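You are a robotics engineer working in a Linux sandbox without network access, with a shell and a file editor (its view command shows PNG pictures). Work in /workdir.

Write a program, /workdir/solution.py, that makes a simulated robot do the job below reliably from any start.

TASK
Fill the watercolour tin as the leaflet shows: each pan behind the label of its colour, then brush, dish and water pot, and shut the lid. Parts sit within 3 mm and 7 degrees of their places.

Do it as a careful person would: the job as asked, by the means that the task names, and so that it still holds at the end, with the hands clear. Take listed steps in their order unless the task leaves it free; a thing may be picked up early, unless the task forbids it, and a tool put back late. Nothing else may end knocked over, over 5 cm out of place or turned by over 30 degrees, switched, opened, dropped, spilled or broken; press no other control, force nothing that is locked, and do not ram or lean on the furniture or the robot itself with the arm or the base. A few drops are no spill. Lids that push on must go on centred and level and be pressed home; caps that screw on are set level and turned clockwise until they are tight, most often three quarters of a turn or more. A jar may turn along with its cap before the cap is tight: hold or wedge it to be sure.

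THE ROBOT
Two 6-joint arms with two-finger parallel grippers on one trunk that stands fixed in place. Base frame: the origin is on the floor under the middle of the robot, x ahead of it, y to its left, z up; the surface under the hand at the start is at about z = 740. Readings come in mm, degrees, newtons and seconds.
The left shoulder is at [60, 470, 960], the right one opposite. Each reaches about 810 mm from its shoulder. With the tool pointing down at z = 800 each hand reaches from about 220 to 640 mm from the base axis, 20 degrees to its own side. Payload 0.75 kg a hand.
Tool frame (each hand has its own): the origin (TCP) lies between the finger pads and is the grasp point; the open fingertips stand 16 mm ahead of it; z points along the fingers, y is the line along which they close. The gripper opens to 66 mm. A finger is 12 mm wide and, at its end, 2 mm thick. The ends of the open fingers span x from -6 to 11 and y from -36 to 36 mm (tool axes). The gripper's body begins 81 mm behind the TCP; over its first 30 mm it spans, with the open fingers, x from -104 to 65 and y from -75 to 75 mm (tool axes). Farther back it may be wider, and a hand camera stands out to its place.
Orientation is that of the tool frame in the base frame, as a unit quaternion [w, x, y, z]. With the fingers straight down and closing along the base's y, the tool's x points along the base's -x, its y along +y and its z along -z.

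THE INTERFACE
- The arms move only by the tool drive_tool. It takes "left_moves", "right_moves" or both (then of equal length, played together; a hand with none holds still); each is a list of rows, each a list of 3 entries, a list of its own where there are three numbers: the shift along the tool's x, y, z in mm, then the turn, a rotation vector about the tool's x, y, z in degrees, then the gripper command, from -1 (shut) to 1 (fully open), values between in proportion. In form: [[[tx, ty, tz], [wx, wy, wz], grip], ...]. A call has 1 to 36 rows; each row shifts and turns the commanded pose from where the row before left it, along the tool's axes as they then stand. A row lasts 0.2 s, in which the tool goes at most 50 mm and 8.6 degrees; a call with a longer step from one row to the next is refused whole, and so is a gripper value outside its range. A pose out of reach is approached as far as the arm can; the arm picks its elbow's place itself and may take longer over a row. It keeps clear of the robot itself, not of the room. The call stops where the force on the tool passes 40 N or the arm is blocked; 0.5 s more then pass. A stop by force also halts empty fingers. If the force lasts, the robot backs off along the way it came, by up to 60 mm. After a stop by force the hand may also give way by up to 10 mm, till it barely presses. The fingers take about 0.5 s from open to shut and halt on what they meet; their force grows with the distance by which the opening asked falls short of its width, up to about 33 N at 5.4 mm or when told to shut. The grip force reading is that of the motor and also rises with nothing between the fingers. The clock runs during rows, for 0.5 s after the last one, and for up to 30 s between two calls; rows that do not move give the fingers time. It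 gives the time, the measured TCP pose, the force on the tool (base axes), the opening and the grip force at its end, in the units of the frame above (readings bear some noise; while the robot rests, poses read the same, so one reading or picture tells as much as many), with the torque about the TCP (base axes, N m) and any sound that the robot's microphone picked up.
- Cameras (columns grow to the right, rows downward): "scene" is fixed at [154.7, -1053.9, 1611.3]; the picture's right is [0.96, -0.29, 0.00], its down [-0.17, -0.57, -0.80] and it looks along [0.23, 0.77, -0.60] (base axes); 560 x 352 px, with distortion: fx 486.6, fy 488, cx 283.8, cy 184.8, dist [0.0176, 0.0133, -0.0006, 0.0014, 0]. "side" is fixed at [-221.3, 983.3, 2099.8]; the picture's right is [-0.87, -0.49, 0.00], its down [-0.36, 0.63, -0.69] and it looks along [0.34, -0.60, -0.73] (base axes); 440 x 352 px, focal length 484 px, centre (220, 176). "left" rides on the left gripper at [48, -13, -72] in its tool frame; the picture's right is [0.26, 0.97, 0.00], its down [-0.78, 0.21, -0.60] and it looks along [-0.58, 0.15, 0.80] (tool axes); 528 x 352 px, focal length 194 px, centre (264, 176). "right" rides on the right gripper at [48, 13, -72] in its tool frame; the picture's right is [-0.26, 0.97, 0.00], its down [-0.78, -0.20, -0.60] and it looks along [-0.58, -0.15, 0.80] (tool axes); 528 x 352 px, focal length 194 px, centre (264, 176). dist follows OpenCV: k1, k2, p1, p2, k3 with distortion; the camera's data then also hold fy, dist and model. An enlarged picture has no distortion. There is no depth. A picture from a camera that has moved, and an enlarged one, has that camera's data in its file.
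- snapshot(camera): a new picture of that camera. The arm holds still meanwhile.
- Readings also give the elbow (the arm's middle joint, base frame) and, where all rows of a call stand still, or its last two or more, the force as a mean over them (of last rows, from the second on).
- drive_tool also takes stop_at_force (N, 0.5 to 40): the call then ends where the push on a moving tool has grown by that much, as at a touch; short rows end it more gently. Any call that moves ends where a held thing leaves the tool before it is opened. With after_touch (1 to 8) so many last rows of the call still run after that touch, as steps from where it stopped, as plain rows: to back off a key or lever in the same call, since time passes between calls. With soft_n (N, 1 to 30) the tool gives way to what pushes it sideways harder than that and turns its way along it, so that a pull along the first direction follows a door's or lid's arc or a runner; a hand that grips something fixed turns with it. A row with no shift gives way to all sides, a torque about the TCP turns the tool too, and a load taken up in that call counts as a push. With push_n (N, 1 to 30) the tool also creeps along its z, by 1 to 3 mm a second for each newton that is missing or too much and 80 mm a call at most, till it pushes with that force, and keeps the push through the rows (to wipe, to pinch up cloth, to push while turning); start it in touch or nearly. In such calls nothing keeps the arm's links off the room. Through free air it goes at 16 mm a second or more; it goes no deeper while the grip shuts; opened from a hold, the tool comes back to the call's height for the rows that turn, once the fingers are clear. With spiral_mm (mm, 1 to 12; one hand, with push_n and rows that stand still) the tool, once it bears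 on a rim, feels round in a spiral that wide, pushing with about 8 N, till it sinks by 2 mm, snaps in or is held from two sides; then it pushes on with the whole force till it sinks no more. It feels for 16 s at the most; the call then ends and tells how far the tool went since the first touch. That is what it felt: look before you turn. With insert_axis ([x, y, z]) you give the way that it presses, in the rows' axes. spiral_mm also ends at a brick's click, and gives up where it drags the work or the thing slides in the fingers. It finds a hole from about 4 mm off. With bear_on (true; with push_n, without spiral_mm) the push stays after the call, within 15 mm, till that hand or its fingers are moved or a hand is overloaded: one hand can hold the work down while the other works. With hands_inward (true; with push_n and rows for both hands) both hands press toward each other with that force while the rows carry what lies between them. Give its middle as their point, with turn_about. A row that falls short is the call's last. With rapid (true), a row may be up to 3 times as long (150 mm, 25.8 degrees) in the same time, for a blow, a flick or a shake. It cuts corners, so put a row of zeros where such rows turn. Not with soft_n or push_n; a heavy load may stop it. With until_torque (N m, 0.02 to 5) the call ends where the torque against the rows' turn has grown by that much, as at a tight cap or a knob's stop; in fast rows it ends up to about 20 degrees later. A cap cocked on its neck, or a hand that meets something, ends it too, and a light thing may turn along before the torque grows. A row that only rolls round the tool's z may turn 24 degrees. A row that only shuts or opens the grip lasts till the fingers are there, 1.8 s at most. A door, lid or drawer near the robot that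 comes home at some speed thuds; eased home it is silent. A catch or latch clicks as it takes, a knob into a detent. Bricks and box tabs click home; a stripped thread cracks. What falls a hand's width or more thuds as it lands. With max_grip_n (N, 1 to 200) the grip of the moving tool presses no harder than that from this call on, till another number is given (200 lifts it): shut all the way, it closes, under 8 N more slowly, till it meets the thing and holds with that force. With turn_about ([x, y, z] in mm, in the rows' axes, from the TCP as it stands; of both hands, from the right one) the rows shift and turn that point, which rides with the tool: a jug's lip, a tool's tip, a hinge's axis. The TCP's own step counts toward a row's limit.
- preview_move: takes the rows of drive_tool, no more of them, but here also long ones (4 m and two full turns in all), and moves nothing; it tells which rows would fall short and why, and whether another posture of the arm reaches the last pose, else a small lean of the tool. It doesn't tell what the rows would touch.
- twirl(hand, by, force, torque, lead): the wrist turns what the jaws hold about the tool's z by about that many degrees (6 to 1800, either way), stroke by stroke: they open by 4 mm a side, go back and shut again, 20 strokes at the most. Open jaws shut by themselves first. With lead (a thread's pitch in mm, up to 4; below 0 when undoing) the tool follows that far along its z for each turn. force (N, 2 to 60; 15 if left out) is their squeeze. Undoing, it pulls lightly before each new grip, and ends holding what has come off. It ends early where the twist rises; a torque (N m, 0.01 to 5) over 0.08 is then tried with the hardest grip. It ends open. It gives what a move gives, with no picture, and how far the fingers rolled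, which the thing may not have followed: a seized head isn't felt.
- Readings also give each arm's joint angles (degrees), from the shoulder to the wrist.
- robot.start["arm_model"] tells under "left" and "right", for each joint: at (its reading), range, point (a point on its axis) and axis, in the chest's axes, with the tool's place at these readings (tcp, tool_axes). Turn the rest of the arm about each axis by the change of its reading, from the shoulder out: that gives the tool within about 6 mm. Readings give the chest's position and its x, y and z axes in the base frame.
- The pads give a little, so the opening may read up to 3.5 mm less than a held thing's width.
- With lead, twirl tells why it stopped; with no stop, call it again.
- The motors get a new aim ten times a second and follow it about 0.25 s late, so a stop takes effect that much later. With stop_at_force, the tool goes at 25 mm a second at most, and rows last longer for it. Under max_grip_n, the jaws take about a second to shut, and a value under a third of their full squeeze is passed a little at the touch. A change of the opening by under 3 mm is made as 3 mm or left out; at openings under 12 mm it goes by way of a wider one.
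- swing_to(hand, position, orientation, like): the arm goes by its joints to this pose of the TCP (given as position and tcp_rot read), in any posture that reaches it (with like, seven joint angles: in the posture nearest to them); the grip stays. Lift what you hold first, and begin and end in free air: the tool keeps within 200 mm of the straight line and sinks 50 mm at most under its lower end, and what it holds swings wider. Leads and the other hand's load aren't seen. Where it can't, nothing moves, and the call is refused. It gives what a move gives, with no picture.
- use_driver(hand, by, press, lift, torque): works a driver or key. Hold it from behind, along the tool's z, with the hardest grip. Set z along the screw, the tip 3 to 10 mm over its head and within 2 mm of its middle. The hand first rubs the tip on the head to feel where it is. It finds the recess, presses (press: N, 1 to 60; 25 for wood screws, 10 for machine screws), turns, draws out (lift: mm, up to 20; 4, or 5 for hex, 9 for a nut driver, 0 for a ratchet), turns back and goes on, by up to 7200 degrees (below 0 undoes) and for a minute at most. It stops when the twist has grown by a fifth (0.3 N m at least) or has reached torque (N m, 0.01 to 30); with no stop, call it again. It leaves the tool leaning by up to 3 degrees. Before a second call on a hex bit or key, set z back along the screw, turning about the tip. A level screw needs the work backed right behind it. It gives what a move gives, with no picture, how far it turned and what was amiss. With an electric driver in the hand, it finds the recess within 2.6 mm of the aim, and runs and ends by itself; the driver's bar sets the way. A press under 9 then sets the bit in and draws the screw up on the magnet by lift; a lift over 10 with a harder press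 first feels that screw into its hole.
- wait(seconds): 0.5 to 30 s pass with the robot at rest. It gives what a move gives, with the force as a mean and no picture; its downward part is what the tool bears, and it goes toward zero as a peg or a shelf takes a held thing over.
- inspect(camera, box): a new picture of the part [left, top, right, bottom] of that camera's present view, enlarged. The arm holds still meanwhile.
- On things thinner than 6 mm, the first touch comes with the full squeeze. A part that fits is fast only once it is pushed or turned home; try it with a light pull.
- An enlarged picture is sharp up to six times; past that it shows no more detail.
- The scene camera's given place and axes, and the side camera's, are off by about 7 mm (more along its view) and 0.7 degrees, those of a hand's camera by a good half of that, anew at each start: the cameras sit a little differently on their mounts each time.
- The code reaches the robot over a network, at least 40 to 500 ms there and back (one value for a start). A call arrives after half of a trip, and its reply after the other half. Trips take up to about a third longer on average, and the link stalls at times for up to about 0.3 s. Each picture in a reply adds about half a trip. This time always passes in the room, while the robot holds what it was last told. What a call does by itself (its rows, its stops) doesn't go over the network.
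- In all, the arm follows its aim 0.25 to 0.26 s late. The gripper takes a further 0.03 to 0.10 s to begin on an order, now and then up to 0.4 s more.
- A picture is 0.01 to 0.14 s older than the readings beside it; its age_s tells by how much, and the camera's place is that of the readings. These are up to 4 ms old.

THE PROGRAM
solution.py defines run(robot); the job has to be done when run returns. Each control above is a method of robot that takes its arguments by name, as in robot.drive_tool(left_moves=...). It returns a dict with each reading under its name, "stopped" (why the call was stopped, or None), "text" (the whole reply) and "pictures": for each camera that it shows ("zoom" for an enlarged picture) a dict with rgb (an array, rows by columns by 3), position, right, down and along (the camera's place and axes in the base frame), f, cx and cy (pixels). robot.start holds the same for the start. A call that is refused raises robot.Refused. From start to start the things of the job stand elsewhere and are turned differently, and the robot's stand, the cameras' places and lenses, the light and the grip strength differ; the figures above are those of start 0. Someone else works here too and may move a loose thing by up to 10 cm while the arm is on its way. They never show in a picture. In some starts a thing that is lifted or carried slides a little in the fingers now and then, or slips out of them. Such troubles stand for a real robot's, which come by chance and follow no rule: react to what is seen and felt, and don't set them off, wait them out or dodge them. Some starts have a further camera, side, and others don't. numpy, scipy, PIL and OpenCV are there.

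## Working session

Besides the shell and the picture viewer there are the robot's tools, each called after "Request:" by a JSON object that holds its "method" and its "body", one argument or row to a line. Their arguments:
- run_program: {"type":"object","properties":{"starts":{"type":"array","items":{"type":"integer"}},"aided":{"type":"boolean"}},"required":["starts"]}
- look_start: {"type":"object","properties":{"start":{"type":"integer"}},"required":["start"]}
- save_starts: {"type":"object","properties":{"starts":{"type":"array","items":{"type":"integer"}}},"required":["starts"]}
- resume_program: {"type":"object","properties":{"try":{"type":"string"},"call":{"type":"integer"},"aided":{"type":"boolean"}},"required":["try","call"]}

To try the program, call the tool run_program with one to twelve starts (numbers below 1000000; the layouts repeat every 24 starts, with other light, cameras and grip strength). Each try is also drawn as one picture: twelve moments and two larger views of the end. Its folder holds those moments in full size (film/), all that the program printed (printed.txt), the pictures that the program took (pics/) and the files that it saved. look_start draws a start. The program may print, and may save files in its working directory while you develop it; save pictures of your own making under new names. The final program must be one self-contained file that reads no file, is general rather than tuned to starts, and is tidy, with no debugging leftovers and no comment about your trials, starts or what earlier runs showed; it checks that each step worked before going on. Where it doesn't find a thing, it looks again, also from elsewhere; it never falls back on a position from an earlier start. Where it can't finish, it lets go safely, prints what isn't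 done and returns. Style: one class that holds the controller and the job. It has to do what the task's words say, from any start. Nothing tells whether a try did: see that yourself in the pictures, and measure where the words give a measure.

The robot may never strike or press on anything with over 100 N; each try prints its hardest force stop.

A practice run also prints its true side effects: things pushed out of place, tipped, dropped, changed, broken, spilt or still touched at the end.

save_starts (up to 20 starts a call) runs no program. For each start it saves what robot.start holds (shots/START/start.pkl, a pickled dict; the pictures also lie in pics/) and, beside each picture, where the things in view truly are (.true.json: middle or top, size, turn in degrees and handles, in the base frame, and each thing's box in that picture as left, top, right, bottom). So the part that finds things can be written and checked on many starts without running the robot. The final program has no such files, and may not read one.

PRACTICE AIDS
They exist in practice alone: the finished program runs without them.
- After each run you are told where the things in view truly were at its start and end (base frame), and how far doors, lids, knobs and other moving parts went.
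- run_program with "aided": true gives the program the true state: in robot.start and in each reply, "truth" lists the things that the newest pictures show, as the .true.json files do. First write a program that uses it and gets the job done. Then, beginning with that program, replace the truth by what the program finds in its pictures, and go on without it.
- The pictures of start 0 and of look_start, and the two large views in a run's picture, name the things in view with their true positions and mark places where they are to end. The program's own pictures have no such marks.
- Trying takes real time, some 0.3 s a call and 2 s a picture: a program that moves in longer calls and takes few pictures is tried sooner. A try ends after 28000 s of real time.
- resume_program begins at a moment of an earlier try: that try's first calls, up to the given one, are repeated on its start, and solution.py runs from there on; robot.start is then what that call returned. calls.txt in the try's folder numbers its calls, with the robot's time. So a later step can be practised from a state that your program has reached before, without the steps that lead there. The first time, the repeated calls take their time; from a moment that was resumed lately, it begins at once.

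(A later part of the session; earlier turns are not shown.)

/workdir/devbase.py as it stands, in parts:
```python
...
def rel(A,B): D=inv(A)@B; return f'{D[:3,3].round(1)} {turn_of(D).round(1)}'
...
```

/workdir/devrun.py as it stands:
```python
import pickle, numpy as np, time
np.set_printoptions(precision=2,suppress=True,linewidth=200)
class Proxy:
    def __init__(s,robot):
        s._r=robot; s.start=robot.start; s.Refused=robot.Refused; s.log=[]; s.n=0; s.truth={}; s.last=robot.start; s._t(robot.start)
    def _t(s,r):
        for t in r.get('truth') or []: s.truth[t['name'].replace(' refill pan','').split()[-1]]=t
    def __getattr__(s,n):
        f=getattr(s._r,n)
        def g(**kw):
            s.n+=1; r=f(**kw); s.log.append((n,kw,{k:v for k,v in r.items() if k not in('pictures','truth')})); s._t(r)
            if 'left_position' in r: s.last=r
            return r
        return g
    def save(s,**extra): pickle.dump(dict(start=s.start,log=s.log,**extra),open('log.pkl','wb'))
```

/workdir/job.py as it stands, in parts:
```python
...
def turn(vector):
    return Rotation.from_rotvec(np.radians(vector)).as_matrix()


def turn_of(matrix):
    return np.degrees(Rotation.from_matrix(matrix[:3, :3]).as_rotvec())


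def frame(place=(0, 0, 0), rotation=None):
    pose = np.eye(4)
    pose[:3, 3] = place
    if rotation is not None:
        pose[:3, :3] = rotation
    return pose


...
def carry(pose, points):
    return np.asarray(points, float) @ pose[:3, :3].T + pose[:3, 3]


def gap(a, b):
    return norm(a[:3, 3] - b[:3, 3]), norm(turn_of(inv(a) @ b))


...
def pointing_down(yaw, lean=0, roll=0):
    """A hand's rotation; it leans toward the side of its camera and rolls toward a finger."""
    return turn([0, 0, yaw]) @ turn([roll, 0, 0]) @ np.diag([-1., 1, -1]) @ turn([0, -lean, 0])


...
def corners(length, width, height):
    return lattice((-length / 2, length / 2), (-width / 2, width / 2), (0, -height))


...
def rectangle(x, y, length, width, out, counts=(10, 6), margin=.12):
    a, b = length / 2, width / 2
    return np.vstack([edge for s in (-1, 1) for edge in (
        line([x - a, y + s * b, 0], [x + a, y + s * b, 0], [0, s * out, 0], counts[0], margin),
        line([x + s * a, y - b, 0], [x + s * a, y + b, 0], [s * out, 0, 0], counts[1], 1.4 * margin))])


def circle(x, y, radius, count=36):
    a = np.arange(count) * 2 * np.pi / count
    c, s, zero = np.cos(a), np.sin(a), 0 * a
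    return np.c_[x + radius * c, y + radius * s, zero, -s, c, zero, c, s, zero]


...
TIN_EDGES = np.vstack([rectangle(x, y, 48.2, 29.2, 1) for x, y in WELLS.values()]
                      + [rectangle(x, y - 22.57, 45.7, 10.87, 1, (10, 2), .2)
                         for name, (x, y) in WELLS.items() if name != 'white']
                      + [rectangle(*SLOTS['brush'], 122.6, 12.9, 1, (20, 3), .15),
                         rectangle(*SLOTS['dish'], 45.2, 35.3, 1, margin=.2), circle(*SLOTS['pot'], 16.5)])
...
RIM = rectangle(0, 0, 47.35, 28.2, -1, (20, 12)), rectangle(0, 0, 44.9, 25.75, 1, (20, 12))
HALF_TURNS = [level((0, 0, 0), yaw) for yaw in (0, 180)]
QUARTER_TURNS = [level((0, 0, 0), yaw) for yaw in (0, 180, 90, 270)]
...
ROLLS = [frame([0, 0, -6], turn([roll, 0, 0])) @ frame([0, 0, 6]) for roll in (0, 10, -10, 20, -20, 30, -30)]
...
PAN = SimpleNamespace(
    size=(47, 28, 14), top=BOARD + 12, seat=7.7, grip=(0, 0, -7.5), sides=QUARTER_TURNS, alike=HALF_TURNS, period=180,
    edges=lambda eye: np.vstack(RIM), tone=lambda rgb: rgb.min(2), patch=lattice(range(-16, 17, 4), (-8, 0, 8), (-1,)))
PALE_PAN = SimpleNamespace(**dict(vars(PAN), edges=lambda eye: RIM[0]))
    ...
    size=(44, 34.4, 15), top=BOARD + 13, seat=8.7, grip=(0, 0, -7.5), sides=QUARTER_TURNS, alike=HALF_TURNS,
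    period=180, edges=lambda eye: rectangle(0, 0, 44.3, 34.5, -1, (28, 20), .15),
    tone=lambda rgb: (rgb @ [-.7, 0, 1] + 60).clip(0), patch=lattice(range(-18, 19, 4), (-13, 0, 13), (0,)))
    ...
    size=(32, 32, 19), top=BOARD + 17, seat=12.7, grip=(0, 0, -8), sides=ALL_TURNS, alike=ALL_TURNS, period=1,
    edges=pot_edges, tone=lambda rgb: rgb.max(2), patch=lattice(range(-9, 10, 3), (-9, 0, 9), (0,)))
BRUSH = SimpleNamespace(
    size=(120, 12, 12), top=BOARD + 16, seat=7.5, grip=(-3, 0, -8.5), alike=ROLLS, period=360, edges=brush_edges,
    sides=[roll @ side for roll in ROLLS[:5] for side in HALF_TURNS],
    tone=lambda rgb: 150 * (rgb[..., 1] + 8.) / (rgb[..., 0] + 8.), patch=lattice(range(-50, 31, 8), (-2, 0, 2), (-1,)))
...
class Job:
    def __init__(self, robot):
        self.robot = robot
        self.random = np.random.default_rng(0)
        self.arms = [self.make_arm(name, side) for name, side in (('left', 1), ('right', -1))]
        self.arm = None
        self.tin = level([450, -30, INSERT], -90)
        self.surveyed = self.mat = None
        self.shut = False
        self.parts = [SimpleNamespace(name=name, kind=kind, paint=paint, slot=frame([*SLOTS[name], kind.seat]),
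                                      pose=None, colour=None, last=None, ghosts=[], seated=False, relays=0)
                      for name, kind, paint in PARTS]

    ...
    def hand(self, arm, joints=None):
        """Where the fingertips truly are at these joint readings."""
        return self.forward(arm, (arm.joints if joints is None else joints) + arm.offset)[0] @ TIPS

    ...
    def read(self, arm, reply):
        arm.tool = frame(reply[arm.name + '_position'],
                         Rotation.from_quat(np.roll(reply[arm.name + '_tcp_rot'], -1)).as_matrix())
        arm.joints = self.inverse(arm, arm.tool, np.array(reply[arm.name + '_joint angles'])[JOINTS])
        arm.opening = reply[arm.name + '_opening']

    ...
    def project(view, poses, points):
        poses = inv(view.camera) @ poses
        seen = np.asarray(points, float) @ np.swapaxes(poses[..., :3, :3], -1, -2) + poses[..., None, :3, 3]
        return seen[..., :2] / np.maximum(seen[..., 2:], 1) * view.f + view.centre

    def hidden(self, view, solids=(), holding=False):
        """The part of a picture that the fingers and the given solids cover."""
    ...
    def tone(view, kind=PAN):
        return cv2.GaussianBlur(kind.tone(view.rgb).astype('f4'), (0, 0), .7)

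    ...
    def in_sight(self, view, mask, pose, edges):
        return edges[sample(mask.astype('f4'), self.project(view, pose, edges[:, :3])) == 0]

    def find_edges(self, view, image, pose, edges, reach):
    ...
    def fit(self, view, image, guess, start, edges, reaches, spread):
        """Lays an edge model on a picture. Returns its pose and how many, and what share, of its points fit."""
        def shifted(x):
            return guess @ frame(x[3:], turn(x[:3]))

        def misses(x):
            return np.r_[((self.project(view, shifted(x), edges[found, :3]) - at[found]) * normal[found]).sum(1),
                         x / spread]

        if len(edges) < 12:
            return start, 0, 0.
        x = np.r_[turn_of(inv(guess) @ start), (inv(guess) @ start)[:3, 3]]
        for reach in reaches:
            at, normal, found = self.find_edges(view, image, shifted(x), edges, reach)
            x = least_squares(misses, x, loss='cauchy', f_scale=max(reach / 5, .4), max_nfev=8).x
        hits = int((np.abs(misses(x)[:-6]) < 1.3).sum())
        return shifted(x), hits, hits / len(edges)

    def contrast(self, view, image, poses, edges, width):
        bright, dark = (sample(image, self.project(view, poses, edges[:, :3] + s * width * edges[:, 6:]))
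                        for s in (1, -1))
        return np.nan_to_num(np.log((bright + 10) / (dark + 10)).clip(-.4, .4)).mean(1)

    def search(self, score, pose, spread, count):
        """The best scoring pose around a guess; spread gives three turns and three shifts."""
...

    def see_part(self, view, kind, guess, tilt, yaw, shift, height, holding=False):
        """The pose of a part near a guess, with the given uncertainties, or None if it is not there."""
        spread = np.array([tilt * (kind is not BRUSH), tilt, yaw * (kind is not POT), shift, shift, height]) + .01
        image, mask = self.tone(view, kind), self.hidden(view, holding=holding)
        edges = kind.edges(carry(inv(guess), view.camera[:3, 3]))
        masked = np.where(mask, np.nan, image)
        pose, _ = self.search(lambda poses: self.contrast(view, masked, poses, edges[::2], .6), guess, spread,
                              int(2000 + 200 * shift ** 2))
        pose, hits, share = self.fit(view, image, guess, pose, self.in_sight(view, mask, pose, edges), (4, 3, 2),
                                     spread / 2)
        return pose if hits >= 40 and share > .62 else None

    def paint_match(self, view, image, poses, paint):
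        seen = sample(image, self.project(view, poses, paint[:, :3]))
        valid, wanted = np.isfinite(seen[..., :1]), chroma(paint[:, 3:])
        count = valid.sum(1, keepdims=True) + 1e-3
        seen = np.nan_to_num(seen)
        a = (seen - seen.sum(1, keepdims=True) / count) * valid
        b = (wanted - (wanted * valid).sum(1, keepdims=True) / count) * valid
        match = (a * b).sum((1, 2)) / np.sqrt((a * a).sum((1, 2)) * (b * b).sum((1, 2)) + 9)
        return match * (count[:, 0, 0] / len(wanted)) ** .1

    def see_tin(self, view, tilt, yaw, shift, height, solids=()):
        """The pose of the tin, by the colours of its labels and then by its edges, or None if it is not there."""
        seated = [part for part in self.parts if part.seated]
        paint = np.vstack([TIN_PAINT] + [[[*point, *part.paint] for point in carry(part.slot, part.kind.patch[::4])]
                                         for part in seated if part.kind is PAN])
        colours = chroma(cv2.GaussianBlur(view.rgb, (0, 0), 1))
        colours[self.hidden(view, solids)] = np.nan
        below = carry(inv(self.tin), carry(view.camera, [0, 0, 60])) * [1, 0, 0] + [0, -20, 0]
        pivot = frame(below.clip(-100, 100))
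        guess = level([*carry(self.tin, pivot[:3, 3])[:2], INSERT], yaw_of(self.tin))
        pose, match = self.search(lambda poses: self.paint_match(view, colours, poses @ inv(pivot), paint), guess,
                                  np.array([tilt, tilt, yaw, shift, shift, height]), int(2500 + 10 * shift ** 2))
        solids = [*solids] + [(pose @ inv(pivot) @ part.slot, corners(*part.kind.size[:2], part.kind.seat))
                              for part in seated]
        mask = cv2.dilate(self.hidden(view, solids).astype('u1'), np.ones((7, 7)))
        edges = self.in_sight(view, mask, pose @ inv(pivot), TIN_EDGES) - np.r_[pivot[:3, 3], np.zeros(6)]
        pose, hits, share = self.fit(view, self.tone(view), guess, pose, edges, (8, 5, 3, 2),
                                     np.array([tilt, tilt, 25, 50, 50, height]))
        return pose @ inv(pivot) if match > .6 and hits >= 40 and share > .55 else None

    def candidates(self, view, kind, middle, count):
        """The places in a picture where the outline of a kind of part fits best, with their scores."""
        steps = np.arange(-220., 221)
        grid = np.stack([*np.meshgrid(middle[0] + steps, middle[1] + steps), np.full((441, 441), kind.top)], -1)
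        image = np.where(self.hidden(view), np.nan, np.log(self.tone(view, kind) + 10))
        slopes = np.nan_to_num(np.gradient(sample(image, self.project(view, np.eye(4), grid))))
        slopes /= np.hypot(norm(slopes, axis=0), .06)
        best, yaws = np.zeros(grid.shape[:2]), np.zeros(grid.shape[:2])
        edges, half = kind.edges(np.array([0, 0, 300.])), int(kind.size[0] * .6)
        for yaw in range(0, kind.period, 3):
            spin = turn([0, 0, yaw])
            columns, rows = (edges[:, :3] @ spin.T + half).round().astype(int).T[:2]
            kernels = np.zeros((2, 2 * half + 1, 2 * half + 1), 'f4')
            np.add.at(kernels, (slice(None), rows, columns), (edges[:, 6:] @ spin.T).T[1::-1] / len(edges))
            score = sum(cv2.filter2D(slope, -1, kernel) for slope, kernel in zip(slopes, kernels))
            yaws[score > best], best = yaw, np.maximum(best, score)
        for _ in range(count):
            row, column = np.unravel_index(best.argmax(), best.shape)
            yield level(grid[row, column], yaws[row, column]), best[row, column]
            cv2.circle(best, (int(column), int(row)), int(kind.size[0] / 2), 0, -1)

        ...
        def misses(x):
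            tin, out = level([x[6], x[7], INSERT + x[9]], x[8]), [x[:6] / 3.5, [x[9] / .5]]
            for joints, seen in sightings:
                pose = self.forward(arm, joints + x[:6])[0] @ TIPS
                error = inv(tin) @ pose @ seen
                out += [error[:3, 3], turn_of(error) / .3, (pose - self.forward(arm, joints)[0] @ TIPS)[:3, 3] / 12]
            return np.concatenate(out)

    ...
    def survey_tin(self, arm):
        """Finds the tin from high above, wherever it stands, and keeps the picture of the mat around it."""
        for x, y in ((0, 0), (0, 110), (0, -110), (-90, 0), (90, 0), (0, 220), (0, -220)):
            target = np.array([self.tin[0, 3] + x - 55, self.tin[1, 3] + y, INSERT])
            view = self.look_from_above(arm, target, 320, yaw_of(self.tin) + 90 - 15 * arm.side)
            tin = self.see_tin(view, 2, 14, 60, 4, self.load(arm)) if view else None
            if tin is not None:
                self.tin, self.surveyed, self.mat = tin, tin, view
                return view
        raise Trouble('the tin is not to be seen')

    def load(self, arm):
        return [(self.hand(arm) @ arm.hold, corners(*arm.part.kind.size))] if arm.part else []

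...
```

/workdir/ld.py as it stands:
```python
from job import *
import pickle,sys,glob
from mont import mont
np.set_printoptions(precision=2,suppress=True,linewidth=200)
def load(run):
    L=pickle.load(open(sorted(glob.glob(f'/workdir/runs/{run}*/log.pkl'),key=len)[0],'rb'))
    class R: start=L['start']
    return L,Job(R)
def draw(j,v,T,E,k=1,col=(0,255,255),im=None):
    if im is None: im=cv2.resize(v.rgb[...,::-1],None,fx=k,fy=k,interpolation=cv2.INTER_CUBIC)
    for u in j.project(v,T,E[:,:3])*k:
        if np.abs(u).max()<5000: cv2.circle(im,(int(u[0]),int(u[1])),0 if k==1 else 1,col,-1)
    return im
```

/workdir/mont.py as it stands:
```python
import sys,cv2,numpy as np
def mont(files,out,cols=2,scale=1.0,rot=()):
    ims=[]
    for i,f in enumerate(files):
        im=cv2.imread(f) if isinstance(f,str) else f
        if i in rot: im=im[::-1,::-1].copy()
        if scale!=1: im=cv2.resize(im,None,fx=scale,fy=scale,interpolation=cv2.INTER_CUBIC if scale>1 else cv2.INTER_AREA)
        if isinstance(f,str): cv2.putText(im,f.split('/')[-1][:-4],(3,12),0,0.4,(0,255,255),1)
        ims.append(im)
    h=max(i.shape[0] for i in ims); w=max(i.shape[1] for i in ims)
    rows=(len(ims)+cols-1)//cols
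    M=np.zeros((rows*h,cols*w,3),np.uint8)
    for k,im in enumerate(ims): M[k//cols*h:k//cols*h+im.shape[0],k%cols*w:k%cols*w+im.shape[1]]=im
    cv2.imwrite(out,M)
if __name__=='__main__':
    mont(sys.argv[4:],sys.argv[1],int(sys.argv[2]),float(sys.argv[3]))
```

```bash
cd /workdir; python - <<'EOF'
s=open('job.py').read()
old=s[s.index("        def misses(x):\n            return np.r_[((self.project(view, shifted(x)"):s.index("    def contrast(self")]
new='''        def misses(x):
            return ((self.project(view, shifted(x), edges[found, :3]) - at[found]) * normal[found]).sum(1)

        def costs(x):
            ratios = misses(x) / scale
            return np.r_[scale * np.sign(ratios) * np.sqrt(np.log1p(ratios ** 2)), x / spread]

        if len(edges) < 12:
            return start, 0, 0.
        x = np.r_[turn_of(inv(guess) @ start), (inv(guess) @ start)[:3, 3]]
        for reach in reaches:
            at, normal, found = self.find_edges(view, image, shifted(x), edges, reach)
            scale = max(reach / 5, .4)
            x = least_squares(costs, x, x_scale=spread, max_nfev=10).x
        hits = int((np.abs(misses(x)) < 1.3).sum())
        return shifted(x), hits, hits / len(edges)

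'''
s=s.replace(old,new)
open('job.py','w').write(s)
EOF
cat > holdan.py <<'EOF'
from ld import *
from devbase import rel
L,j=load('019'); V=L['views']; ref=None
def snap(hold):
    h=hold.copy(); return h
last=None
for i,v in enumerate(V[:135]):
    c=[c for c in v.calls if c[0]=='part' and c[4].get('holding')]
    if not c: continue
    kind=dict(PAN=PAN,BRUSH=BRUSH)[c[0][1]]
    if 'fetch' in v.tag:
        ref=inv(v.hand)@c[0][2]; print(v.tag,'ref',ref[:3,3],turn_of(ref@inv(frame(rotation=pointing_down(0)))) , 'opening',v.opening)
    guess=v.hand@ref; image,mask=j.tone(v,kind),j.hidden(v,holding=True)
    edges=RIM[1] if kind is PAN else kind.edges(carry(inv(guess),v.camera[:3,3]))
    along=abs(ref[1,0])<.5
    spread=np.array([.5,3,.5,2,.5,2]) if along else np.array([3,.5,.5,.5,2,2])
    masked=np.where(mask,np.nan,image)
    p,sc=j.search(lambda P:j.contrast(v,masked,P,edges,.6),guess,spread,3000)
    p,h,sh=j.fit(v,image,guess,p,j.in_sight(v,mask,p,edges),(4,3,2),spread/2)
    print('  ',i,h,round(sh,2),rel(guess,p),'  old',rel(guess,c[-1][5]) if c[-1][5] is not None else None)
EOF
python holdan.py
```

```text
blue fetch ref [-0.5  -0.63 -5.76] [  -0.1     0.43 -179.9 ] opening 27.0
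   18 45 0.71 [ 0.1 -0.   0.1] [0.  1.  0.1]   old [ 0.  -0.9  0.1] [-0.   0.7  0.5]
   19 47 0.76 [0.1 0.  0.3] [0.  0.9 0. ]   old [-0.  -0.9  0.1] [0.1 1.2 0.2]
   20 44 0.75 [0.1 0.1 0.3] [0.  1.3 0. ]   old [ 0.3 -0.9 -0.5] [-0.1 -3.1  0.6]
teal fetch ref [-1.62  0.42 -6.03] [ 23.39   0.07 178.34] opening 27.0
   24 64 1.0 [-1.5  0.1 -2.7] [ 0.  -0.8 -0.1]   old [-0.3  0.1 -0.4] [-0.2  0.2 -0.2]
   25 61 0.98 [-1.4  0.2 -1.5] [ 0.   1.2 -0. ]   old [0.9 0.3 0.1] [ 0.1  1.7 -0.9]
   26 39 0.67 [-0.6  0.1 -0.7] [ 0.   0.5 -0. ]   old [0.1 0.9 0.1] [-2.6 -0.   2. ]
   27 54 0.93 [-1.4  0.2 -1.6] [ 0.   1.3 -0. ]   old [-0.1  0.2 -0.1] [ 0.   0.2 -0.4]
   28 52 0.9 [-1.3  0.2 -1.4] [ 0.   1.1 -0. ]   old [-0.1  0.2 -0.1] [ 0.1  0.2 -0.3]
   29 42 0.72 [-1.1  0.1 -1.2] [ 0.   0.9 -0. ]   old [-0.2  0.1 -0.2] [ 0.1  0.3 -0.4]
green fetch ref [ 0.42 -0.23 -8.55] [ 0.17 -0.11 -0.04] opening 27.0
   33 64 1.0 [-0.1  0.  -0.2] [ 0.  -0.4  0. ]   old [-0.1  0.1 -0.2] [ 0.9 -0.1  0.1]
   34 64 1.0 [-0.2  0.1 -0.4] [ 0.  -0.3  0. ]   old [-0.2  0.1 -0.2] [ 0.9 -0.2  0.2]
   35 64 1.0 [-0.2  0.1 -0.4] [ 0.  -0.3  0. ]   old [-0.1  0.1 -0.4] [ 0.9 -0.2  0.1]
   36 64 1.0 [-0.2  0.1 -0.4] [ 0.  -0.2  0. ]   old [-0.1  0.1 -0.4] [ 0.9 -0.2  0.1]
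yellow fetch ref [ 0.49 -0.49 -8.84] [   0.13    0.07 -179.83] opening 27.0
   54 61 0.95 [-0.9 -0.7 -0.2] [-0.  -2.2  0.1]   old [ 0.1 -0.7 -0.2] [0.2 0.3 0.2]
   55 44 0.72 [ 0.2 -0.3 -1.4] [ 0.  -2.6  0. ]   old [ 0.2 -0.9 -1.3] [-1.6 -3.1  1.1]
   56 48 0.75 [ 0.2 -0.3 -1.6] [ 0.  -2.5  0. ]   old [ 0.2 -0.9 -1.4] [-1.7 -3.1  1. ]
orange fetch ref [-0.5  -0.01 -3.73] [ 12.76  -0.05 179.36] opening 27.0
   60 58 0.91 [-1.1 -0.2 -1.6] [ 0.   2.1 -0. ]   old [-0.1 -0.3 -0. ] [0.  0.3 0. ]
   61 59 1.0 [ 0.  -0.2  0.2] [-0.   0.3 -0.1]   old [ 0.3 -0.4 -0.9] [-1.4 -3.7  1. ]
   62 60 0.98 [ 0.1 -0.2  0.3] [ 0.   0.3 -0.1]   old [1.2 0.3 0.5] [-2.6 -4.8  1.6]
   63 58 0.98 [-0.1 -0.2  0.1] [-0.  -0.6 -0. ]   old [2.4 1.  2.5] [-3.3 -7.4  2.2]
   64 59 1.0 [ 0.1 -0.1  0.3] [-0.  -0.9 -0. ]   old [2.1 1.3 3.4] [-2.2 -3.9  1.2]
   65 56 0.98 [-0.  -0.2  0.3] [ 0.   0.3 -0. ]   old [2.6 1.6 4.2] [-2.2 -3.6  1.2]
   66 54 0.95 [ 0.2 -0.2  0.7] [0.  2.4 0. ]   old [4.4 2.7 7.2] [-3.2 -4.   2.4]
   67 50 0.85 [-1.4 -0.2 -0.8] [-0.  -2.7 -0. ]   old [2.5 1.6 4.9] [-3.  -7.7  1.4]
   68 48 0.83 [-1.1 -0.1 -0.4] [-0.  -1.4  0. ]   old [2.6 1.5 5. ] [-3.  -6.3  1.4]
   69 49 0.84 [-1.2 -0.2 -0.5] [-0.  -1.2  0. ]   old [2.6 1.6 5. ] [-2.9 -6.3  1.3]
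   70 51 0.85 [-1.3 -0.2 -0.4] [-0. -3. -0.]   old [3.9 2.5 7.2] [-3.3 -9.6  1.8]
   71 44 0.76 [-1.1 -0.1 -0. ] [-0. -3.  0.]   old [1.4 0.9 3.6] [-3.  -6.3  1. ]
   72 44 0.8 [-0.9 -0.1  0.4] [-0.  -0.5  0. ]   old [3.2 1.9 6.5] [-3.3 -6.2  2. ]
   73 48 0.83 [-1.4 -0.2  0.4] [-0.  -4.7 -0. ]   old [4.  2.6 8.1] [ -4.8 -11.1   2.3]
   74 38 0.6 [-3.1 -0.1  1.4] [-0.  -3.  -0.1]   old [3.9 2.7 8.4] [ -4.6 -15.5   2.1]
   75 45 0.79 [-2.2 -0.1  0.9] [-0.  -5.6 -0.1]   old [3.7 2.5 8.4] [ -4.1 -13.8   2. ]
   76 39 0.68 [-2.8 -0.1  1.1] [-0.  -2.8 -0. ]   old [3.5 2.2 8. ] [ -4.  -13.6   1.8]
   77 56 0.98 [-2.5 -0.1  1.5] [-0.  -4.5 -0. ]   old [3.1 2.1 7.5] [ -3.9 -14.1   1.6]
   78 47 0.82 [-1.6 -0.2  1.2] [-0.1 -5.8  0. ]   old [1.6 1.1 5.7] [-2.8 -9.7  1.3]
   79 52 0.88 [-1.6 -0.1  1.2] [-0.  -5.9 -0. ]   old [0.1 0.2 3.7] [-2.3 -8.1  0.7]
   80 58 0.91 [-1.8 -0.2  0.8] [-0.  -6.  -0.1]   old [-0.4 -0.2  2.9] [-1.2 -7.8  0.1]
   81 52 0.9 [-1.9 -0.2  0.8] [-0.  -5.9 -0.1]   old [-0.4 -0.3  2.9] [-1.1 -7.6  0.2]
   82 53 0.87 [-1.9 -0.2  0.9] [-0.  -5.6 -0.1]   old [-0.4 -0.2  2.9] [-1.1 -7.4  0.2]
   83 57 0.89 [-1.8 -0.2  0.9] [-0.  -5.7 -0.1]   old [-0.4 -0.2  2.9] [-1.1 -7.4  0.1]
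red fetch ref [-2.3  -0.52 -5.43] [ -31.1     0.2  -177.16] opening 27.0
   87 44 0.69 [ 0.1 -0.  -1.1] [-0.   0.3 -0.1]   old [ 0.5 -0.8 -0.6] [-0.1  0.  -0.3]
   88 60 1.0 [ 1.  -0.6 -0.1] [-0.  -0.2 -0.1]   old [ 0.5 -0.7 -0.5] [-0.2  0.1 -0.1]
   89 61 1.0 [ 1.  -0.6 -0.2] [-0.  -0.5 -0.1]   old [ 0.5 -0.7 -0.6] [-0.2  0.1 -0.1]
pink fetch ref [-3.03 -0.31 -2.37] [ -61.45    0.16 -169.19] opening 27.0
   94 62 1.0 [ 0.5 -0.4  0.2] [-0.  -0.6 -0. ]   old [ 0.1 -0.5  0.1] [ 0.1  0.2 -0.5]
   95 58 1.0 [ 0.2 -0.4  0.1] [-0.  -0.5 -0. ]   old [-0.1 -0.4  0.2] [ 0.   0.5 -0.3]
   96 61 1.0 [ 0.3 -0.4  0.1] [-0.  -0.6  0. ]   old [ 0.1 -0.4  0.1] [-0.   0.4 -0.3]
pink fetch ref [ 1.42  1.2  -5.9 ] [-0.35  0.44  0.07] opening 27.0
   100 61 0.95 [-0.7 -1.1  1.1] [-0.   0.9  0. ]   old [-0.2 -1.4  0.1] [-0.   0.3 -0. ]
   101 63 0.98 [-0.7 -1.   1. ] [-0.   0.9  0. ]   old [-0.4 -1.3  0.2] [-0.  -0.1  0.2]
   102 60 0.94 [-0.8 -0.9  1.2] [-0.   1.1  0. ]   old [-0.3 -1.3  0.2] [-0.   0.   0.2]
   103 60 0.94 [-0.8 -0.9  1.2] [-0.   1.1  0. ]   old [-0.3 -1.3  0.2] [-0.   0.   0.2]
purple fetch ref [ 0.74  0.37 -6.22] [-0.26  0.11 -0.04] opening 27.0
   107 64 1.0 [-0.2 -0.5  0.7] [ 0.  -0.2  0.1]   old [-0.  -0.6  0.2] [ 0.2 -0.7  0.1]
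   108 63 0.98 [-0.4 -0.5 -0.1] [-0.   2.2  0. ]   old [-0.2 -0.5  0.2] [ 0.3 -0.3  0.2]
   109 64 1.0 [-0.3 -0.4  0.3] [ 0.  -0.2  0.1]   old [-0.2 -0.5  0.3] [ 0.3 -0.3  0.1]
   110 63 0.98 [-0.3 -0.4  0.5] [ 0.  -0.2  0. ]   old [-0.2 -0.5  0.4] [ 0.3 -0.2  0.1]
   111 61 0.95 [-0.4 -0.5 -0. ] [-0.  2.  0.]   old [-0.2 -0.5  0.4] [ 0.3 -0.2  0. ]
brush fetch ref [ 0.75 -0.68 -7.43] [ -23.39    0.4  -178.45] opening 10.6
   115 65 0.7 [-0.4 -0.8 -0.6] [-0.1  0.8 -0.2]   old [ 0.7 -0.9 -0.2] [ 0.  -4.8 -0.9]
   116 87 0.9 [ 0.1 -0.6  0.5] [-0.1 -0.7 -0.2]   old [ 0.9 -0.6  0.3] [ 0.  -4.5 -1.1]
   117 79 0.84 [-0.5 -0.6 -1.4] [-0.1  0.7 -0.2]   old [ 0.2 -0.3 -3. ] [ 0.  -5.5 -1.3]
   119 73 0.77 [-0.2 -0.5 -1.3] [-0.1 -1.3 -0.1]   old [ 1.2 -0.6 -1.3] [-0.  -7.7 -1.6]
   120 78 0.83 [-0.4 -0.6 -1.2] [-0.1 -0.1 -0.4]   old [ 0.5 -0.5 -1.7] [ 0.  -5.3 -1.4]
   122 79 0.82 [ 0.  -0.6  0.2] [-0.1 -0.7 -0. ]   old [ 1.5 -0.7  0.2] [-0.  -7.  -1.3]
   123 78 0.83 [-0.4 -0.5 -1.4] [-0.1  0.3 -0.3]   old [-0.  -0.6 -1.1] [ 0.  -1.7 -0.8]
   125 83 0.86 [ 0.1 -0.5  0.4] [-0.1 -1.  -0.3]   old [ 1.  -0.5  0.3] [ 0.  -5.1 -1.3]
   126 76 0.82 [-0.5 -0.6 -1.4] [-0.1  0.6 -0.3]   old [ 0.9 -0.7 -0.1] [ 0.  -5.1 -1.1]
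   128 73 0.76 [-0.  -0.5  0.1] [-0.  -0.8 -0.1]   old [ 1.  -0.7  0.4] [ 0.  -5.2 -1.2]
   129 78 0.83 [-0.5 -0.5 -1.3] [-0.1  0.5 -0.3]   old [ 0.7 -0.5 -1.2] [-0.  -5.4 -1.2]
   131 90 0.95 [ 0.1 -0.7  0.5] [-0.1 -1.  -0.1]   old [ 1.6 -0.4 -1. ] [-0.  -9.1 -1.7]
   132 77 0.79 [-0.5 -0.5 -1.4] [-0.1  0.4 -0.3]   old [ 1.1 -0.4 -1. ] [ 0.  -7.1 -1.7]
   134 87 0.9 [ 0.1 -0.6  0.5] [-0.1 -1.1 -0.1]   old [ 1.3 -0.4 -0.9] [-0.  -7.9 -1.5]
```

```bash
cd /workdir; cat > zoom.py <<'EOF'
from ld import *
def crop(j,v,pose,edges=(),k=3,w=176,h=176):
    c=j.project(v,pose,[[0,0,0]])[0]; im=cv2.resize(v.rgb[...,::-1],None,fx=k,fy=k,interpolation=cv2.INTER_CUBIC)
    for (p,e),col in zip(edges,[(0,255,255),(0,0,255),(255,0,255)]):
        for u in j.project(v,p,e[:,:3])*k:
            if np.abs(u).max()<5000: cv2.circle(im,(int(u[0]),int(u[1])),1,col,-1)
    im=cv2.copyMakeBorder(im,600,600,600,600,0); x,y=(c*k).astype(int)+600
    return im[y-h*k//2:y+h*k//2,x-w*k//2:x+w*k//2].copy()
if __name__=='__main__':
    L,j=load('019'); V=L['views']; ims=[]
    for i,r in ((24,24),(26,24),(54,54),(55,54),(60,60),(18,18)):
        v=V[i]; ref=inv(V[r].hand)@V[r].calls[0][2]; p=v.hand@ref
        ims.append(crop(j,v,p,[(p,np.vstack(RIM)[::2])]))
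    mont(ims,'pics/m.png',3,1)
EOF
python zoom.py
```

```text
(no output)
```

View /workdir/pics/m.png

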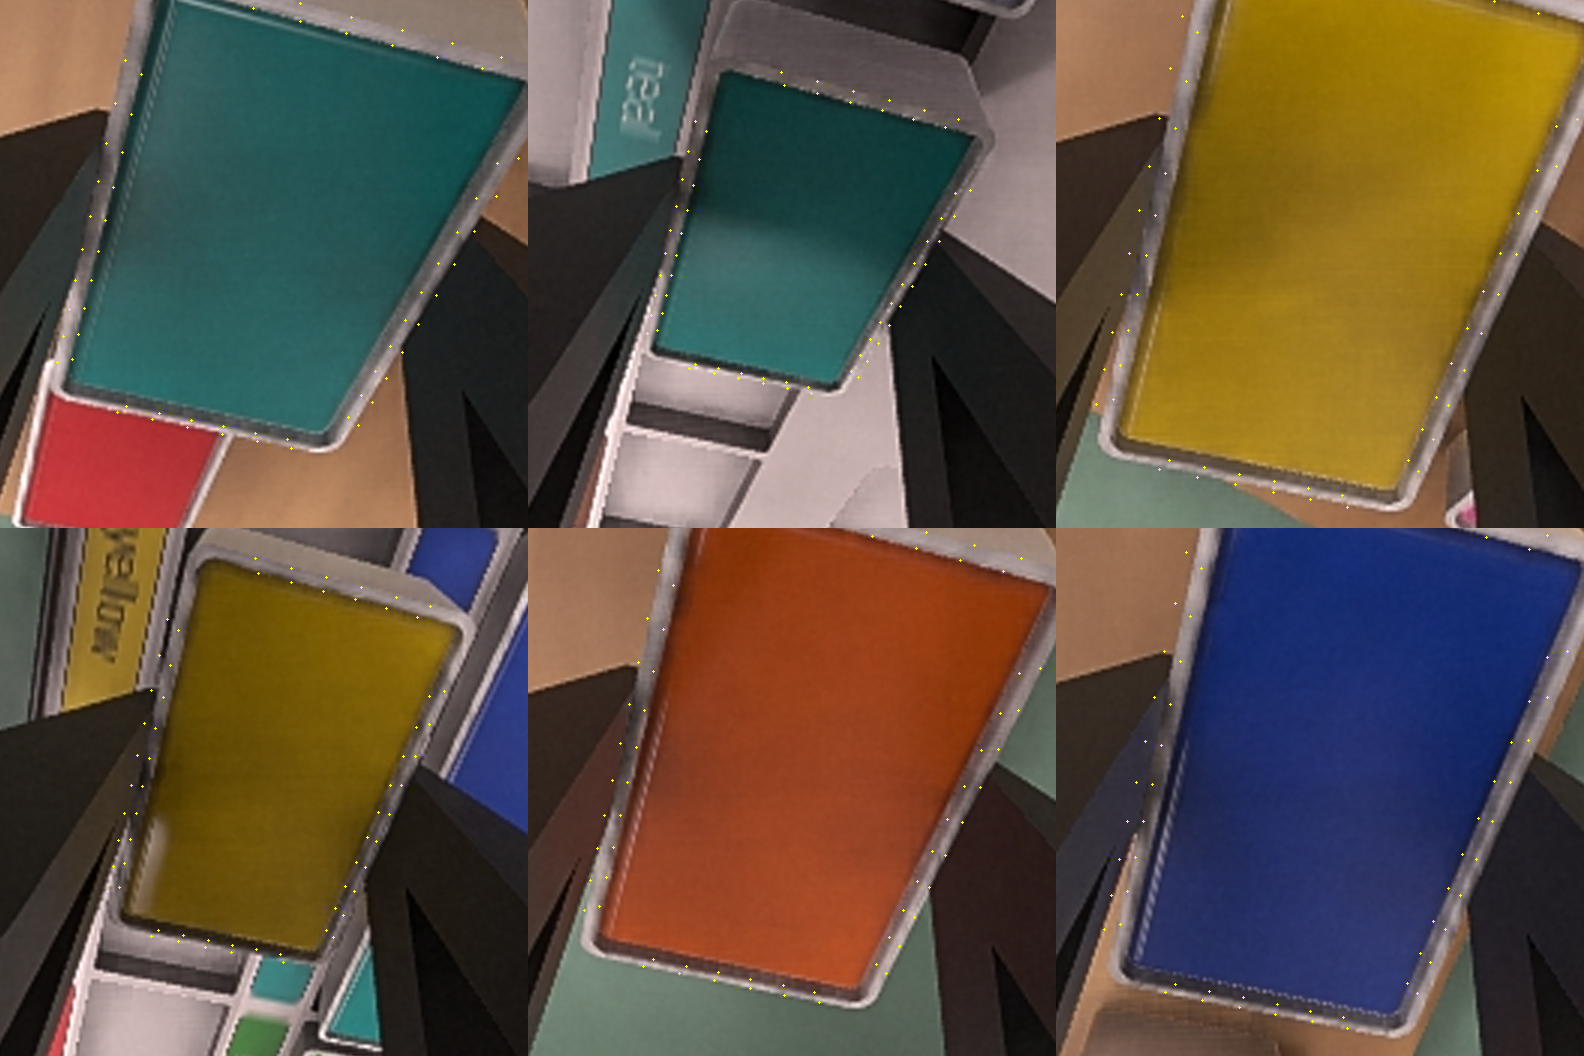

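```bash
cd /workdir; python - <<'EOF'
s=open('job.py').read()
def rep(a,b,cnt=1):
    global s
    assert s.count(a)>=1,a
    s=s.replace(a,b)
def block(a,b,new):
    global s
    i=s.index(a); k=s.index(b,i); s=s[:i]+new+s[k:]
rep('''def gap(a, b):''','''def carry_edges(pose, edges):
    return np.hstack([carry(pose, edges[:, :3]), edges[:, 3:6] @ pose[:3, :3].T, edges[:, 6:] @ pose[:3, :3].T])


def gap(a, b):''')
block("    def see_part(self","    def paint_match",'''    def see_part(self, view, kind, guess, spread, held=False):
        """The pose of a part near a guess, or None. A held part can only turn and shift in the hand's axes."""
        pivot = view.hand if held else guess
        spread = np.array(spread) * (1 if held else kind.free) + .01
        image, mask = self.tone(view, kind), self.hidden(view, holding=held)
        edges = carry_edges(inv(pivot) @ guess, kind.edges(carry(inv(guess), view.camera[:3, 3])))
        masked = np.where(mask, np.nan, image)
        pose, _ = self.search(lambda poses: self.contrast(view, masked, poses, edges[::2], .6), pivot, spread,
                              int(2000 + 200 * spread[3] ** 2))
        pose, hits, share = self.fit(view, image, pivot, pose, self.in_sight(view, mask, pose, edges), (4, 3, 2),
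                                     spread / 3)
        return pose @ inv(pivot) @ guess if hits >= 40 and share > .6 else None

''')
block("        solids = [*solids] + [(pose @ inv(pivot)","    def candidates",'''        tin = pose @ inv(pivot)
        covered = [*solids] + [(tin @ part.slot, corners(*part.kind.size[:2], part.kind.seat)) for part in seated]
        rims = np.vstack([TIN_EDGES[:0]] + [carry_edges(part.rest, RIM[1][::3]) for part in seated
                                            if part.kind is PAN and part.name != 'white'])
        edges = np.vstack([self.in_sight(view, cv2.dilate(self.hidden(view, things).astype('u1'), np.ones((7, 7))),
                                         tin, edges) for things, edges in ((covered, TIN_EDGES), (solids, rims))])
        pose, hits, share = self.fit(view, self.tone(view), guess, pose, carry_edges(inv(pivot), edges), (8, 5, 3, 2),
                                     np.array([tilt, tilt, 25, 50, 50, height]) / 3)
        return pose @ inv(pivot) if match > .6 and hits >= 30 and share > .55 else None

''')
rep("pose=None, colour=None, last=None, ghosts=[], seated=False, relays=0)","pose=None, colour=None, last=None, rest=None, ghosts=[], seated=False, relays=0)")
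rep("sides=QUARTER_TURNS, alike=HALF_TURNS, period=180,\n    edges=lambda eye: np.vstack(RIM),","sides=QUARTER_TURNS, alike=HALF_TURNS, period=180,\n    free=np.ones(6), edges=lambda eye: np.vstack(RIM),")
rep("    period=180, edges=lambda eye: rectangle(0, 0, 44.3","    period=180, free=np.ones(6), edges=lambda eye: rectangle(0, 0, 44.3")
rep("    edges=pot_edges,","    free=np.array([1, 1, 0, 1, 1, 1]), edges=pot_edges,")
rep("alike=ROLLS, period=360, edges=brush_edges,","alike=ROLLS, period=360, edges=brush_edges,\n    free=np.array([0, 1, 1, 1, 1, 1]),")
rep("x - 55, self.tin[1, 3] + y","x - 85, self.tin[1, 3] + y")
open('job.py','w').write(s)
EOF
cat > holdan.py <<'EOF'
from ld import *
from devbase import rel
L,j=load('019'); V=L['views']; ref=None
fit=j.fit
def f(*a): 
    r=fit(*a); j.last=r; return r
j.fit=f
def snap(hold,kind):
    d=hold[:3,1]*np.sign(hold[1,1]); ax=np.cross(d,[0,1,0]); c=carry(hold,[0,0,-kind.size[2]/2])
    h=frame(c*[1,0,1],turn(np.degrees(ax)))@frame(-c)@hold; return h
for i,v in enumerate(V[:135]):
    c=[c for c in v.calls if c[0]=='part' and c[4].get('holding')]
    if not c: continue
    kind=dict(PAN=PAN,BRUSH=BRUSH)[c[0][1]]
    if 'fetch' in v.tag:
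        ref=snap(inv(v.hand)@c[0][2],kind); print(v.tag,'ref',ref[:3,3])
    guess=v.hand@ref; out=''
    for sp in ([.3,2,.3,1.5,.3,1.5],[1,10,1,5,.5,5]):
        p=j.see_part(v,kind,guess,sp,True); out+=f' | {j.last[1]} {j.last[2]:.2f} {rel(v.hand,j.last[0])}'
    print('  ',i,out)
EOF
python holdan.py
```

```text
blue fetch ref [-0.5   0.   -5.76]
   18  | 106 0.97 [ 0.2  0.1 -0.4] [ 0.  -0.3 -0. ] | 109 0.99 [ 0.1  0.2 -0.3] [ 0.1 -0.4 -0.2]
   19  | 76 0.72 [ 0.1  0.  -0.4] [ 0.  -0.5 -0. ] | 82 0.72 [-0.   0.1 -0.3] [ 0.1 -0.9 -0. ]
   20  | 84 0.78 [ 2.1  0.1 -0. ] [ 0.  -0.7  0. ] | 73 0.67 [0.8 0.1 0.2] [ 0.1 -7.8  0. ]
teal fetch ref [-1.62 -0.   -6.03]
   24  | 106 0.98 [ 0.1  0.2 -0.1] [0.  0.1 0. ] | 109 1.00 [-0.1  0.3  0.2] [ 0.1 -0.   0.1]
   25  | 73 0.72 [ 0.7  0.1 -0.3] [ 0.  -1.2  0. ] | 78 0.74 [ 0.7  0.1 -0.2] [ 0.1 -1.7  0.3]
   26  | 84 0.77 [ 0.1  0.1 -0.1] [0.  0.1 0. ] | 71 0.74 [ 0.1  0.1 -0.2] [0.  0.2 0.1]
   27  | 88 0.81 [ 0.   0.1 -0.1] [ 0. -0.  0.] | 89 0.81 [-0.   0.2  0. ] [ 0.1 -0.1  0.1]
   28  | 91 0.84 [ 0.   0.1 -0.1] [0. 0. 0.] | 64 0.54 [ 9.6  0.3 -0.1] [ 0.1 -8.   0. ]
   29  | 88 0.81 [ 0.1  0.1 -0.1] [0. 0. 0.] | 87 0.82 [-0.1  0.2  0.1] [ 0.1 -0.2  0.1]
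green fetch ref [ 0.42  0.   -8.55]
   33  | 121 0.95 [ 0.1 -0.1  0.2] [-0. -0. -0.] | 123 0.96 [-0.  -0.1  0.4] [-0.1 -0.3 -0. ]
   34  | 112 0.88 [ 0.2 -0.1  0.2] [-0.  -0.2 -0. ] | 112 0.88 [ 0.2 -0.1  0.3] [-0.1 -0.4 -0.1]
   35  | 123 0.96 [ 0.1 -0.1  0.3] [-0.  -0.1 -0. ] | 124 0.97 [ 0.  -0.1  0.5] [-0.1 -0.3 -0. ]
   36  | 102 0.80 [-0.1 -0.1  0.4] [-0.   0.4 -0. ] | 126 0.98 [-0.  -0.1  0.5] [-0.1 -0.3 -0.1]
yellow fetch ref [ 0.49  0.   -8.84]
   54  | 109 1.00 [0.2 0.2 0. ] [ 0.  -0.1  0. ] | 112 1.00 [0.1 0.2 0.2] [ 0.1 -0.3  0. ]
   55  | 67 0.60 [0.2 0.1 0.3] [0.  0.3 0. ] | 94 0.84 [1.  0.2 0.8] [0.1 3.7 0.1]
   56  | 74 0.67 [0.3 0.1 0.2] [0.  0.4 0. ] | 97 0.86 [1.  0.2 0.8] [0.1 3.7 0. ]
orange fetch ref [-0.5   0.   -3.73]
   60  | 106 0.98 [ 0.1  0.1 -0.3] [ 0.  -0.1 -0. ] | 107 0.99 [ 0.   0.2 -0.2] [ 0.1 -0.2 -0.1]
   61  | 86 0.77 [ 0.   0.1 -0.3] [ 0.  -0.2 -0. ] | 63 0.62 [ 2.3 -0.  -0.1] [ 0.  -8.6  0.2]
   62  | 82 0.83 [ 0.   0.  -0.3] [ 0.  -0.3 -0. ] | 84 0.83 [-0.   0.1 -0.2] [ 0.  -0.4 -0. ]
   63  | 98 0.90 [-0.1  0.1 -0.1] [0.  0.5 0. ] | 96 0.90 [-0.1  0.2 -0.1] [ 0.1  0.6 -0. ]
   64  | 107 0.98 [-0.   0.1 -0.2] [0.  0.7 0. ] | 105 0.98 [ 0.   0.1 -0.2] [ 0.   0.8 -0. ]
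   65  | 97 0.88 [-0.   0.1 -0.4] [ 0.  -0.2  0. ] | 97 0.88 [-0.   0.1 -0.4] [ 0.  -0.3  0. ]
   66  | 89 0.88 [ 0.1  0.  -0.8] [ 0.  -1.9 -0. ] | 102 0.92 [-0.1  0.1 -0.6] [ 0.  -2.8 -0.1]
   67  | 76 0.70 [-1.2  0.1 -0.5] [0.  0.5 0. ] | 88 0.85 [-0.1  0.2 -1. ] [-0.   4.3  0. ]
   68  | 69 0.65 [-0.6  0.1 -0.9] [-0.  1.  0.] | 86 0.80 [ 0.1  0.1 -1.4] [-0.1  3.  -0. ]
   69  | 76 0.72 [-0.6  0.1 -0.8] [-0.  1. -0.] | 93 0.88 [ 0.1  0.1 -1.4] [-0.1  2.9 -0. ]
   70  | 76 0.71 [-1.1  0.1 -0.9] [0.  0.9 0. ] | 99 0.93 [-0.   0.1 -1.4] [-0.1  4.5  0. ]
   71  | 77 0.72 [-1.   0.1 -1.1] [-0.  1.  0.] | 96 0.98 [ 0.1  0.1 -1.6] [-0.1  4.4 -0. ]
   72  | 95 0.90 [-0.5  0.1 -1.4] [-0.   0.9 -0. ] | 95 0.91 [-0.   0.1 -2.1] [-0.1  1.9 -0.2]
   73  | 76 0.72 [-1.9  0.1 -1.3] [0.  0.7 0. ] | 96 0.90 [-0.1  0.1 -2.4] [-0.1  6.3 -0. ]
   74  | 43 0.42 [-1.5  0.1 -1.1] [0.  1.1 0. ] | 92 0.97 [-0.2  0.1 -2.7] [-0.1 10.9  0.1]
   75  | 75 0.74 [-2.9  0.  -1.5] [-0.   1.3  0. ] | 98 0.95 [-0.1  0.1 -3.1] [-0.1  9.4 -0.1]
   76  | 46 0.43 [0.8 0.1 0.3] [-0.   0.1 -0. ] | 101 1.00 [ 0.   0.1 -3.1] [-0.2  9.9 -0.1]
   77  | 53 0.51 [-1.5  0.1 -1.1] [0.  0.8 0. ] | 99 1.00 [-0.   0.1 -3.1] [-0.2 10.7 -0.1]
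   78  | 62 0.63 [-2.5  0.1 -1.6] [-0.   1.3 -0. ] | 94 0.92 [-0.3  0.1 -3.3] [-0.1  7.3 -0.1]
   79  | 63 0.66 [-2.6  0.1 -1.8] [-0.   0.7  0. ] | 94 0.94 [-0.2  0.1 -3.4] [-0.2  7.4 -0.2]
   80  | 41 0.39 [ 0.3  0.1 -0.3] [-0.  -0.1  0. ] | 109 0.98 [-0.2  0.1 -3.1] [-0.1  7.7  0. ]
   81  | 68 0.63 [-2.4  0.1 -1.4] [0.  1.6 0. ] | 89 0.93 [-0.2  0.2 -3.2] [-0.1  7.6 -0. ]
   82  | 57 0.55 [-2.4  0.1 -1.7] [0.  0.9 0. ] | 84 0.79 [-0.2  0.2 -3.2] [-0.1  7.5 -0.1]
   83  | 78 0.74 [-2.5  0.1 -1.6] [0. 1. 0.] | 94 0.90 [-0.3  0.2 -3.1] [-0.1  7.4 -0. ]
red fetch ref [-2.3   0.   -5.43]
   87  | 107 0.95 [0.8 0.2 0.2] [0. 0. 0.] | 99 0.94 [0.8 0.3 0.2] [0.1 0.1 0.2]
   88  | 92 0.86 [0.7 0.1 0.1] [ 0.  -0.1  0. ] | 91 0.86 [0.7 0.2 0.2] [ 0.1 -0.   0. ]
   89  | 105 0.98 [0.7 0.1 0.2] [ 0. -0.  0.] | 108 0.99 [0.7 0.2 0.3] [ 0.1 -0.1  0.1]
pink fetch ref [-3.03  0.   -2.37]
   94  | 105 0.99 [ 0.1  0.1 -0.2] [ 0.  -0.1  0. ] | 99 0.95 [ 0.3  0.2 -0.4] [0.1 0.3 0.1]
   95  | 101 1.00 [-0.1  0.1 -0.2] [ 0.  -0.1  0. ] | 102 0.99 [ 0.2  0.1 -0.3] [ 0.   0.1 -0. ]
   96  | 101 0.99 [-0.1  0.1 -0.1] [ 0.  -0.1  0. ] | 99 0.99 [ 0.   0.1 -0.2] [ 0.1 -0.2  0.1]
pink fetch ref [ 1.42 -0.   -5.9 ]
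   100  | 119 0.93 [ 0.2 -0.1 -0.1] [-0.   0.2  0. ] | 118 0.92 [-0.8 -0.1  0.3] [-0.   3.8  0.2]
   101  | 119 0.93 [ 0.3 -0.  -0.1] [-0.  -0.1 -0. ] | 119 0.93 [ 0.4 -0.  -0.2] [-0.  -0.1 -0.1]
   102  | 123 0.96 [ 0.3 -0.1 -0.1] [-0.  0. -0.] | 124 0.97 [ 0.3 -0.1 -0.2] [-0.   0.1 -0.1]
   103  | 125 0.98 [ 0.3 -0.1 -0.1] [-0. -0. -0.] | 125 0.98 [ 0.3 -0.1 -0.1] [-0.   0.  -0.1]
purple fetch ref [ 0.74 -0.   -6.22]
   107  | 122 0.95 [ 0.  -0.1 -0.3] [-0.  -0.4 -0. ] | 123 0.96 [-0.  -0.2 -0.2] [-0.1 -0.6 -0.1]
   108  | 121 0.95 [ 0.1 -0.1 -0.3] [-0.  -0.1 -0. ] | 120 0.94 [ 0.2 -0.1 -0.3] [-0.1 -0.1 -0.1]
   109  | 125 0.98 [ 0.1 -0.1 -0.2] [-0.  -0.2 -0. ] | 125 0.98 [ 0.1 -0.1 -0.2] [-0.1 -0.3 -0.1]
   110  | 124 0.97 [ 0.2 -0.1 -0.3] [-0.  -0.3 -0. ] | 122 0.95 [ 0.2 -0.1 -0.4] [-0.1 -0.3 -0. ]
   111  | 123 0.96 [ 0.2 -0.1 -0.4] [-0.  -0.3 -0. ] | 122 0.95 [ 0.2 -0.1 -0.4] [-0.1 -0.3 -0. ]
brush fetch ref [ 0.75  0.   -7.43]
   115  | 68 0.72 [-0.2  0.2  0.2] [ 0.  -0.5  0.1] | 80 0.84 [1.1 0.2 1. ] [0.2 3.8 0.5]
   116  | 89 0.93 [-0.   0.  -0.3] [0.  0.4 0. ] | 92 0.96 [ 0.2  0.1 -1.3] [0.1 1.2 0.3]
   117  | 79 0.85 [-0.1  0.1  0.2] [ 0.  -0.1  0.1] | 76 0.82 [-0.2  0.   1.1] [ 0.1 -0.7  0.2]
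   119  | 82 0.86 [-0.   0.1  0.2] [0.  0.1 0. ] | 82 0.85 [ 0.7  0.1 -0. ] [0.1 2.7 0.4]
   120  | 79 0.84 [-0.2  0.1  0.1] [ 0.  -0.3  0.1] | 77 0.82 [0.1 0.  0.8] [0.1 0.5 0.4]
   122  | 83 0.88 [ 0.   0.  -0.2] [0.  0.4 0. ] | 87 0.91 [ 0.3  0.2 -1.3] [0.1 1.3 0.2]
   123  | 83 0.88 [-0.1  0.1  0.2] [ 0.  -0.   0.1] | 78 0.83 [-0.  -0.   1.1] [ 0.1 -0.   0.3]
   125  | 88 0.92 [ 0.   0.  -0.3] [0.  0.6 0. ] | 90 0.95 [ 0.4  0.1 -1.4] [0.1 1.5 0.4]
   126  | 84 0.89 [-0.1  0.1  0.2] [0.  0.  0.1] | 78 0.83 [-0.2 -0.   1.1] [ 0.1 -0.5  0.2]
   128  | 80 0.84 [-0.   0.  -0.3] [-0.   0.6 -0. ] | 89 0.88 [ 0.3  0.1 -1.2] [0.1 1.5 0.3]
   129  | 84 0.90 [-0.1  0.1  0.2] [0.  0.  0.1] | 77 0.83 [-0.2 -0.   1. ] [ 0.1 -0.4  0.2]
   131  | 91 0.97 [-0.   0.  -0.3] [0.  0.6 0. ] | 94 0.98 [ 0.3  0.1 -1.1] [0.1 1.4 0.2]
   132  | 83 0.89 [-0.1  0.   0.2] [0.  0.1 0. ] | 73 0.76 [-0.6 -0.   0.8] [ 0.  -1.7  0.1]
   134  | 91 0.96 [-0.   0.1 -0.2] [0.  0.6 0. ] | 93 0.97 [ 0.3  0.1 -1.2] [0.1 1.5 0.2]
```

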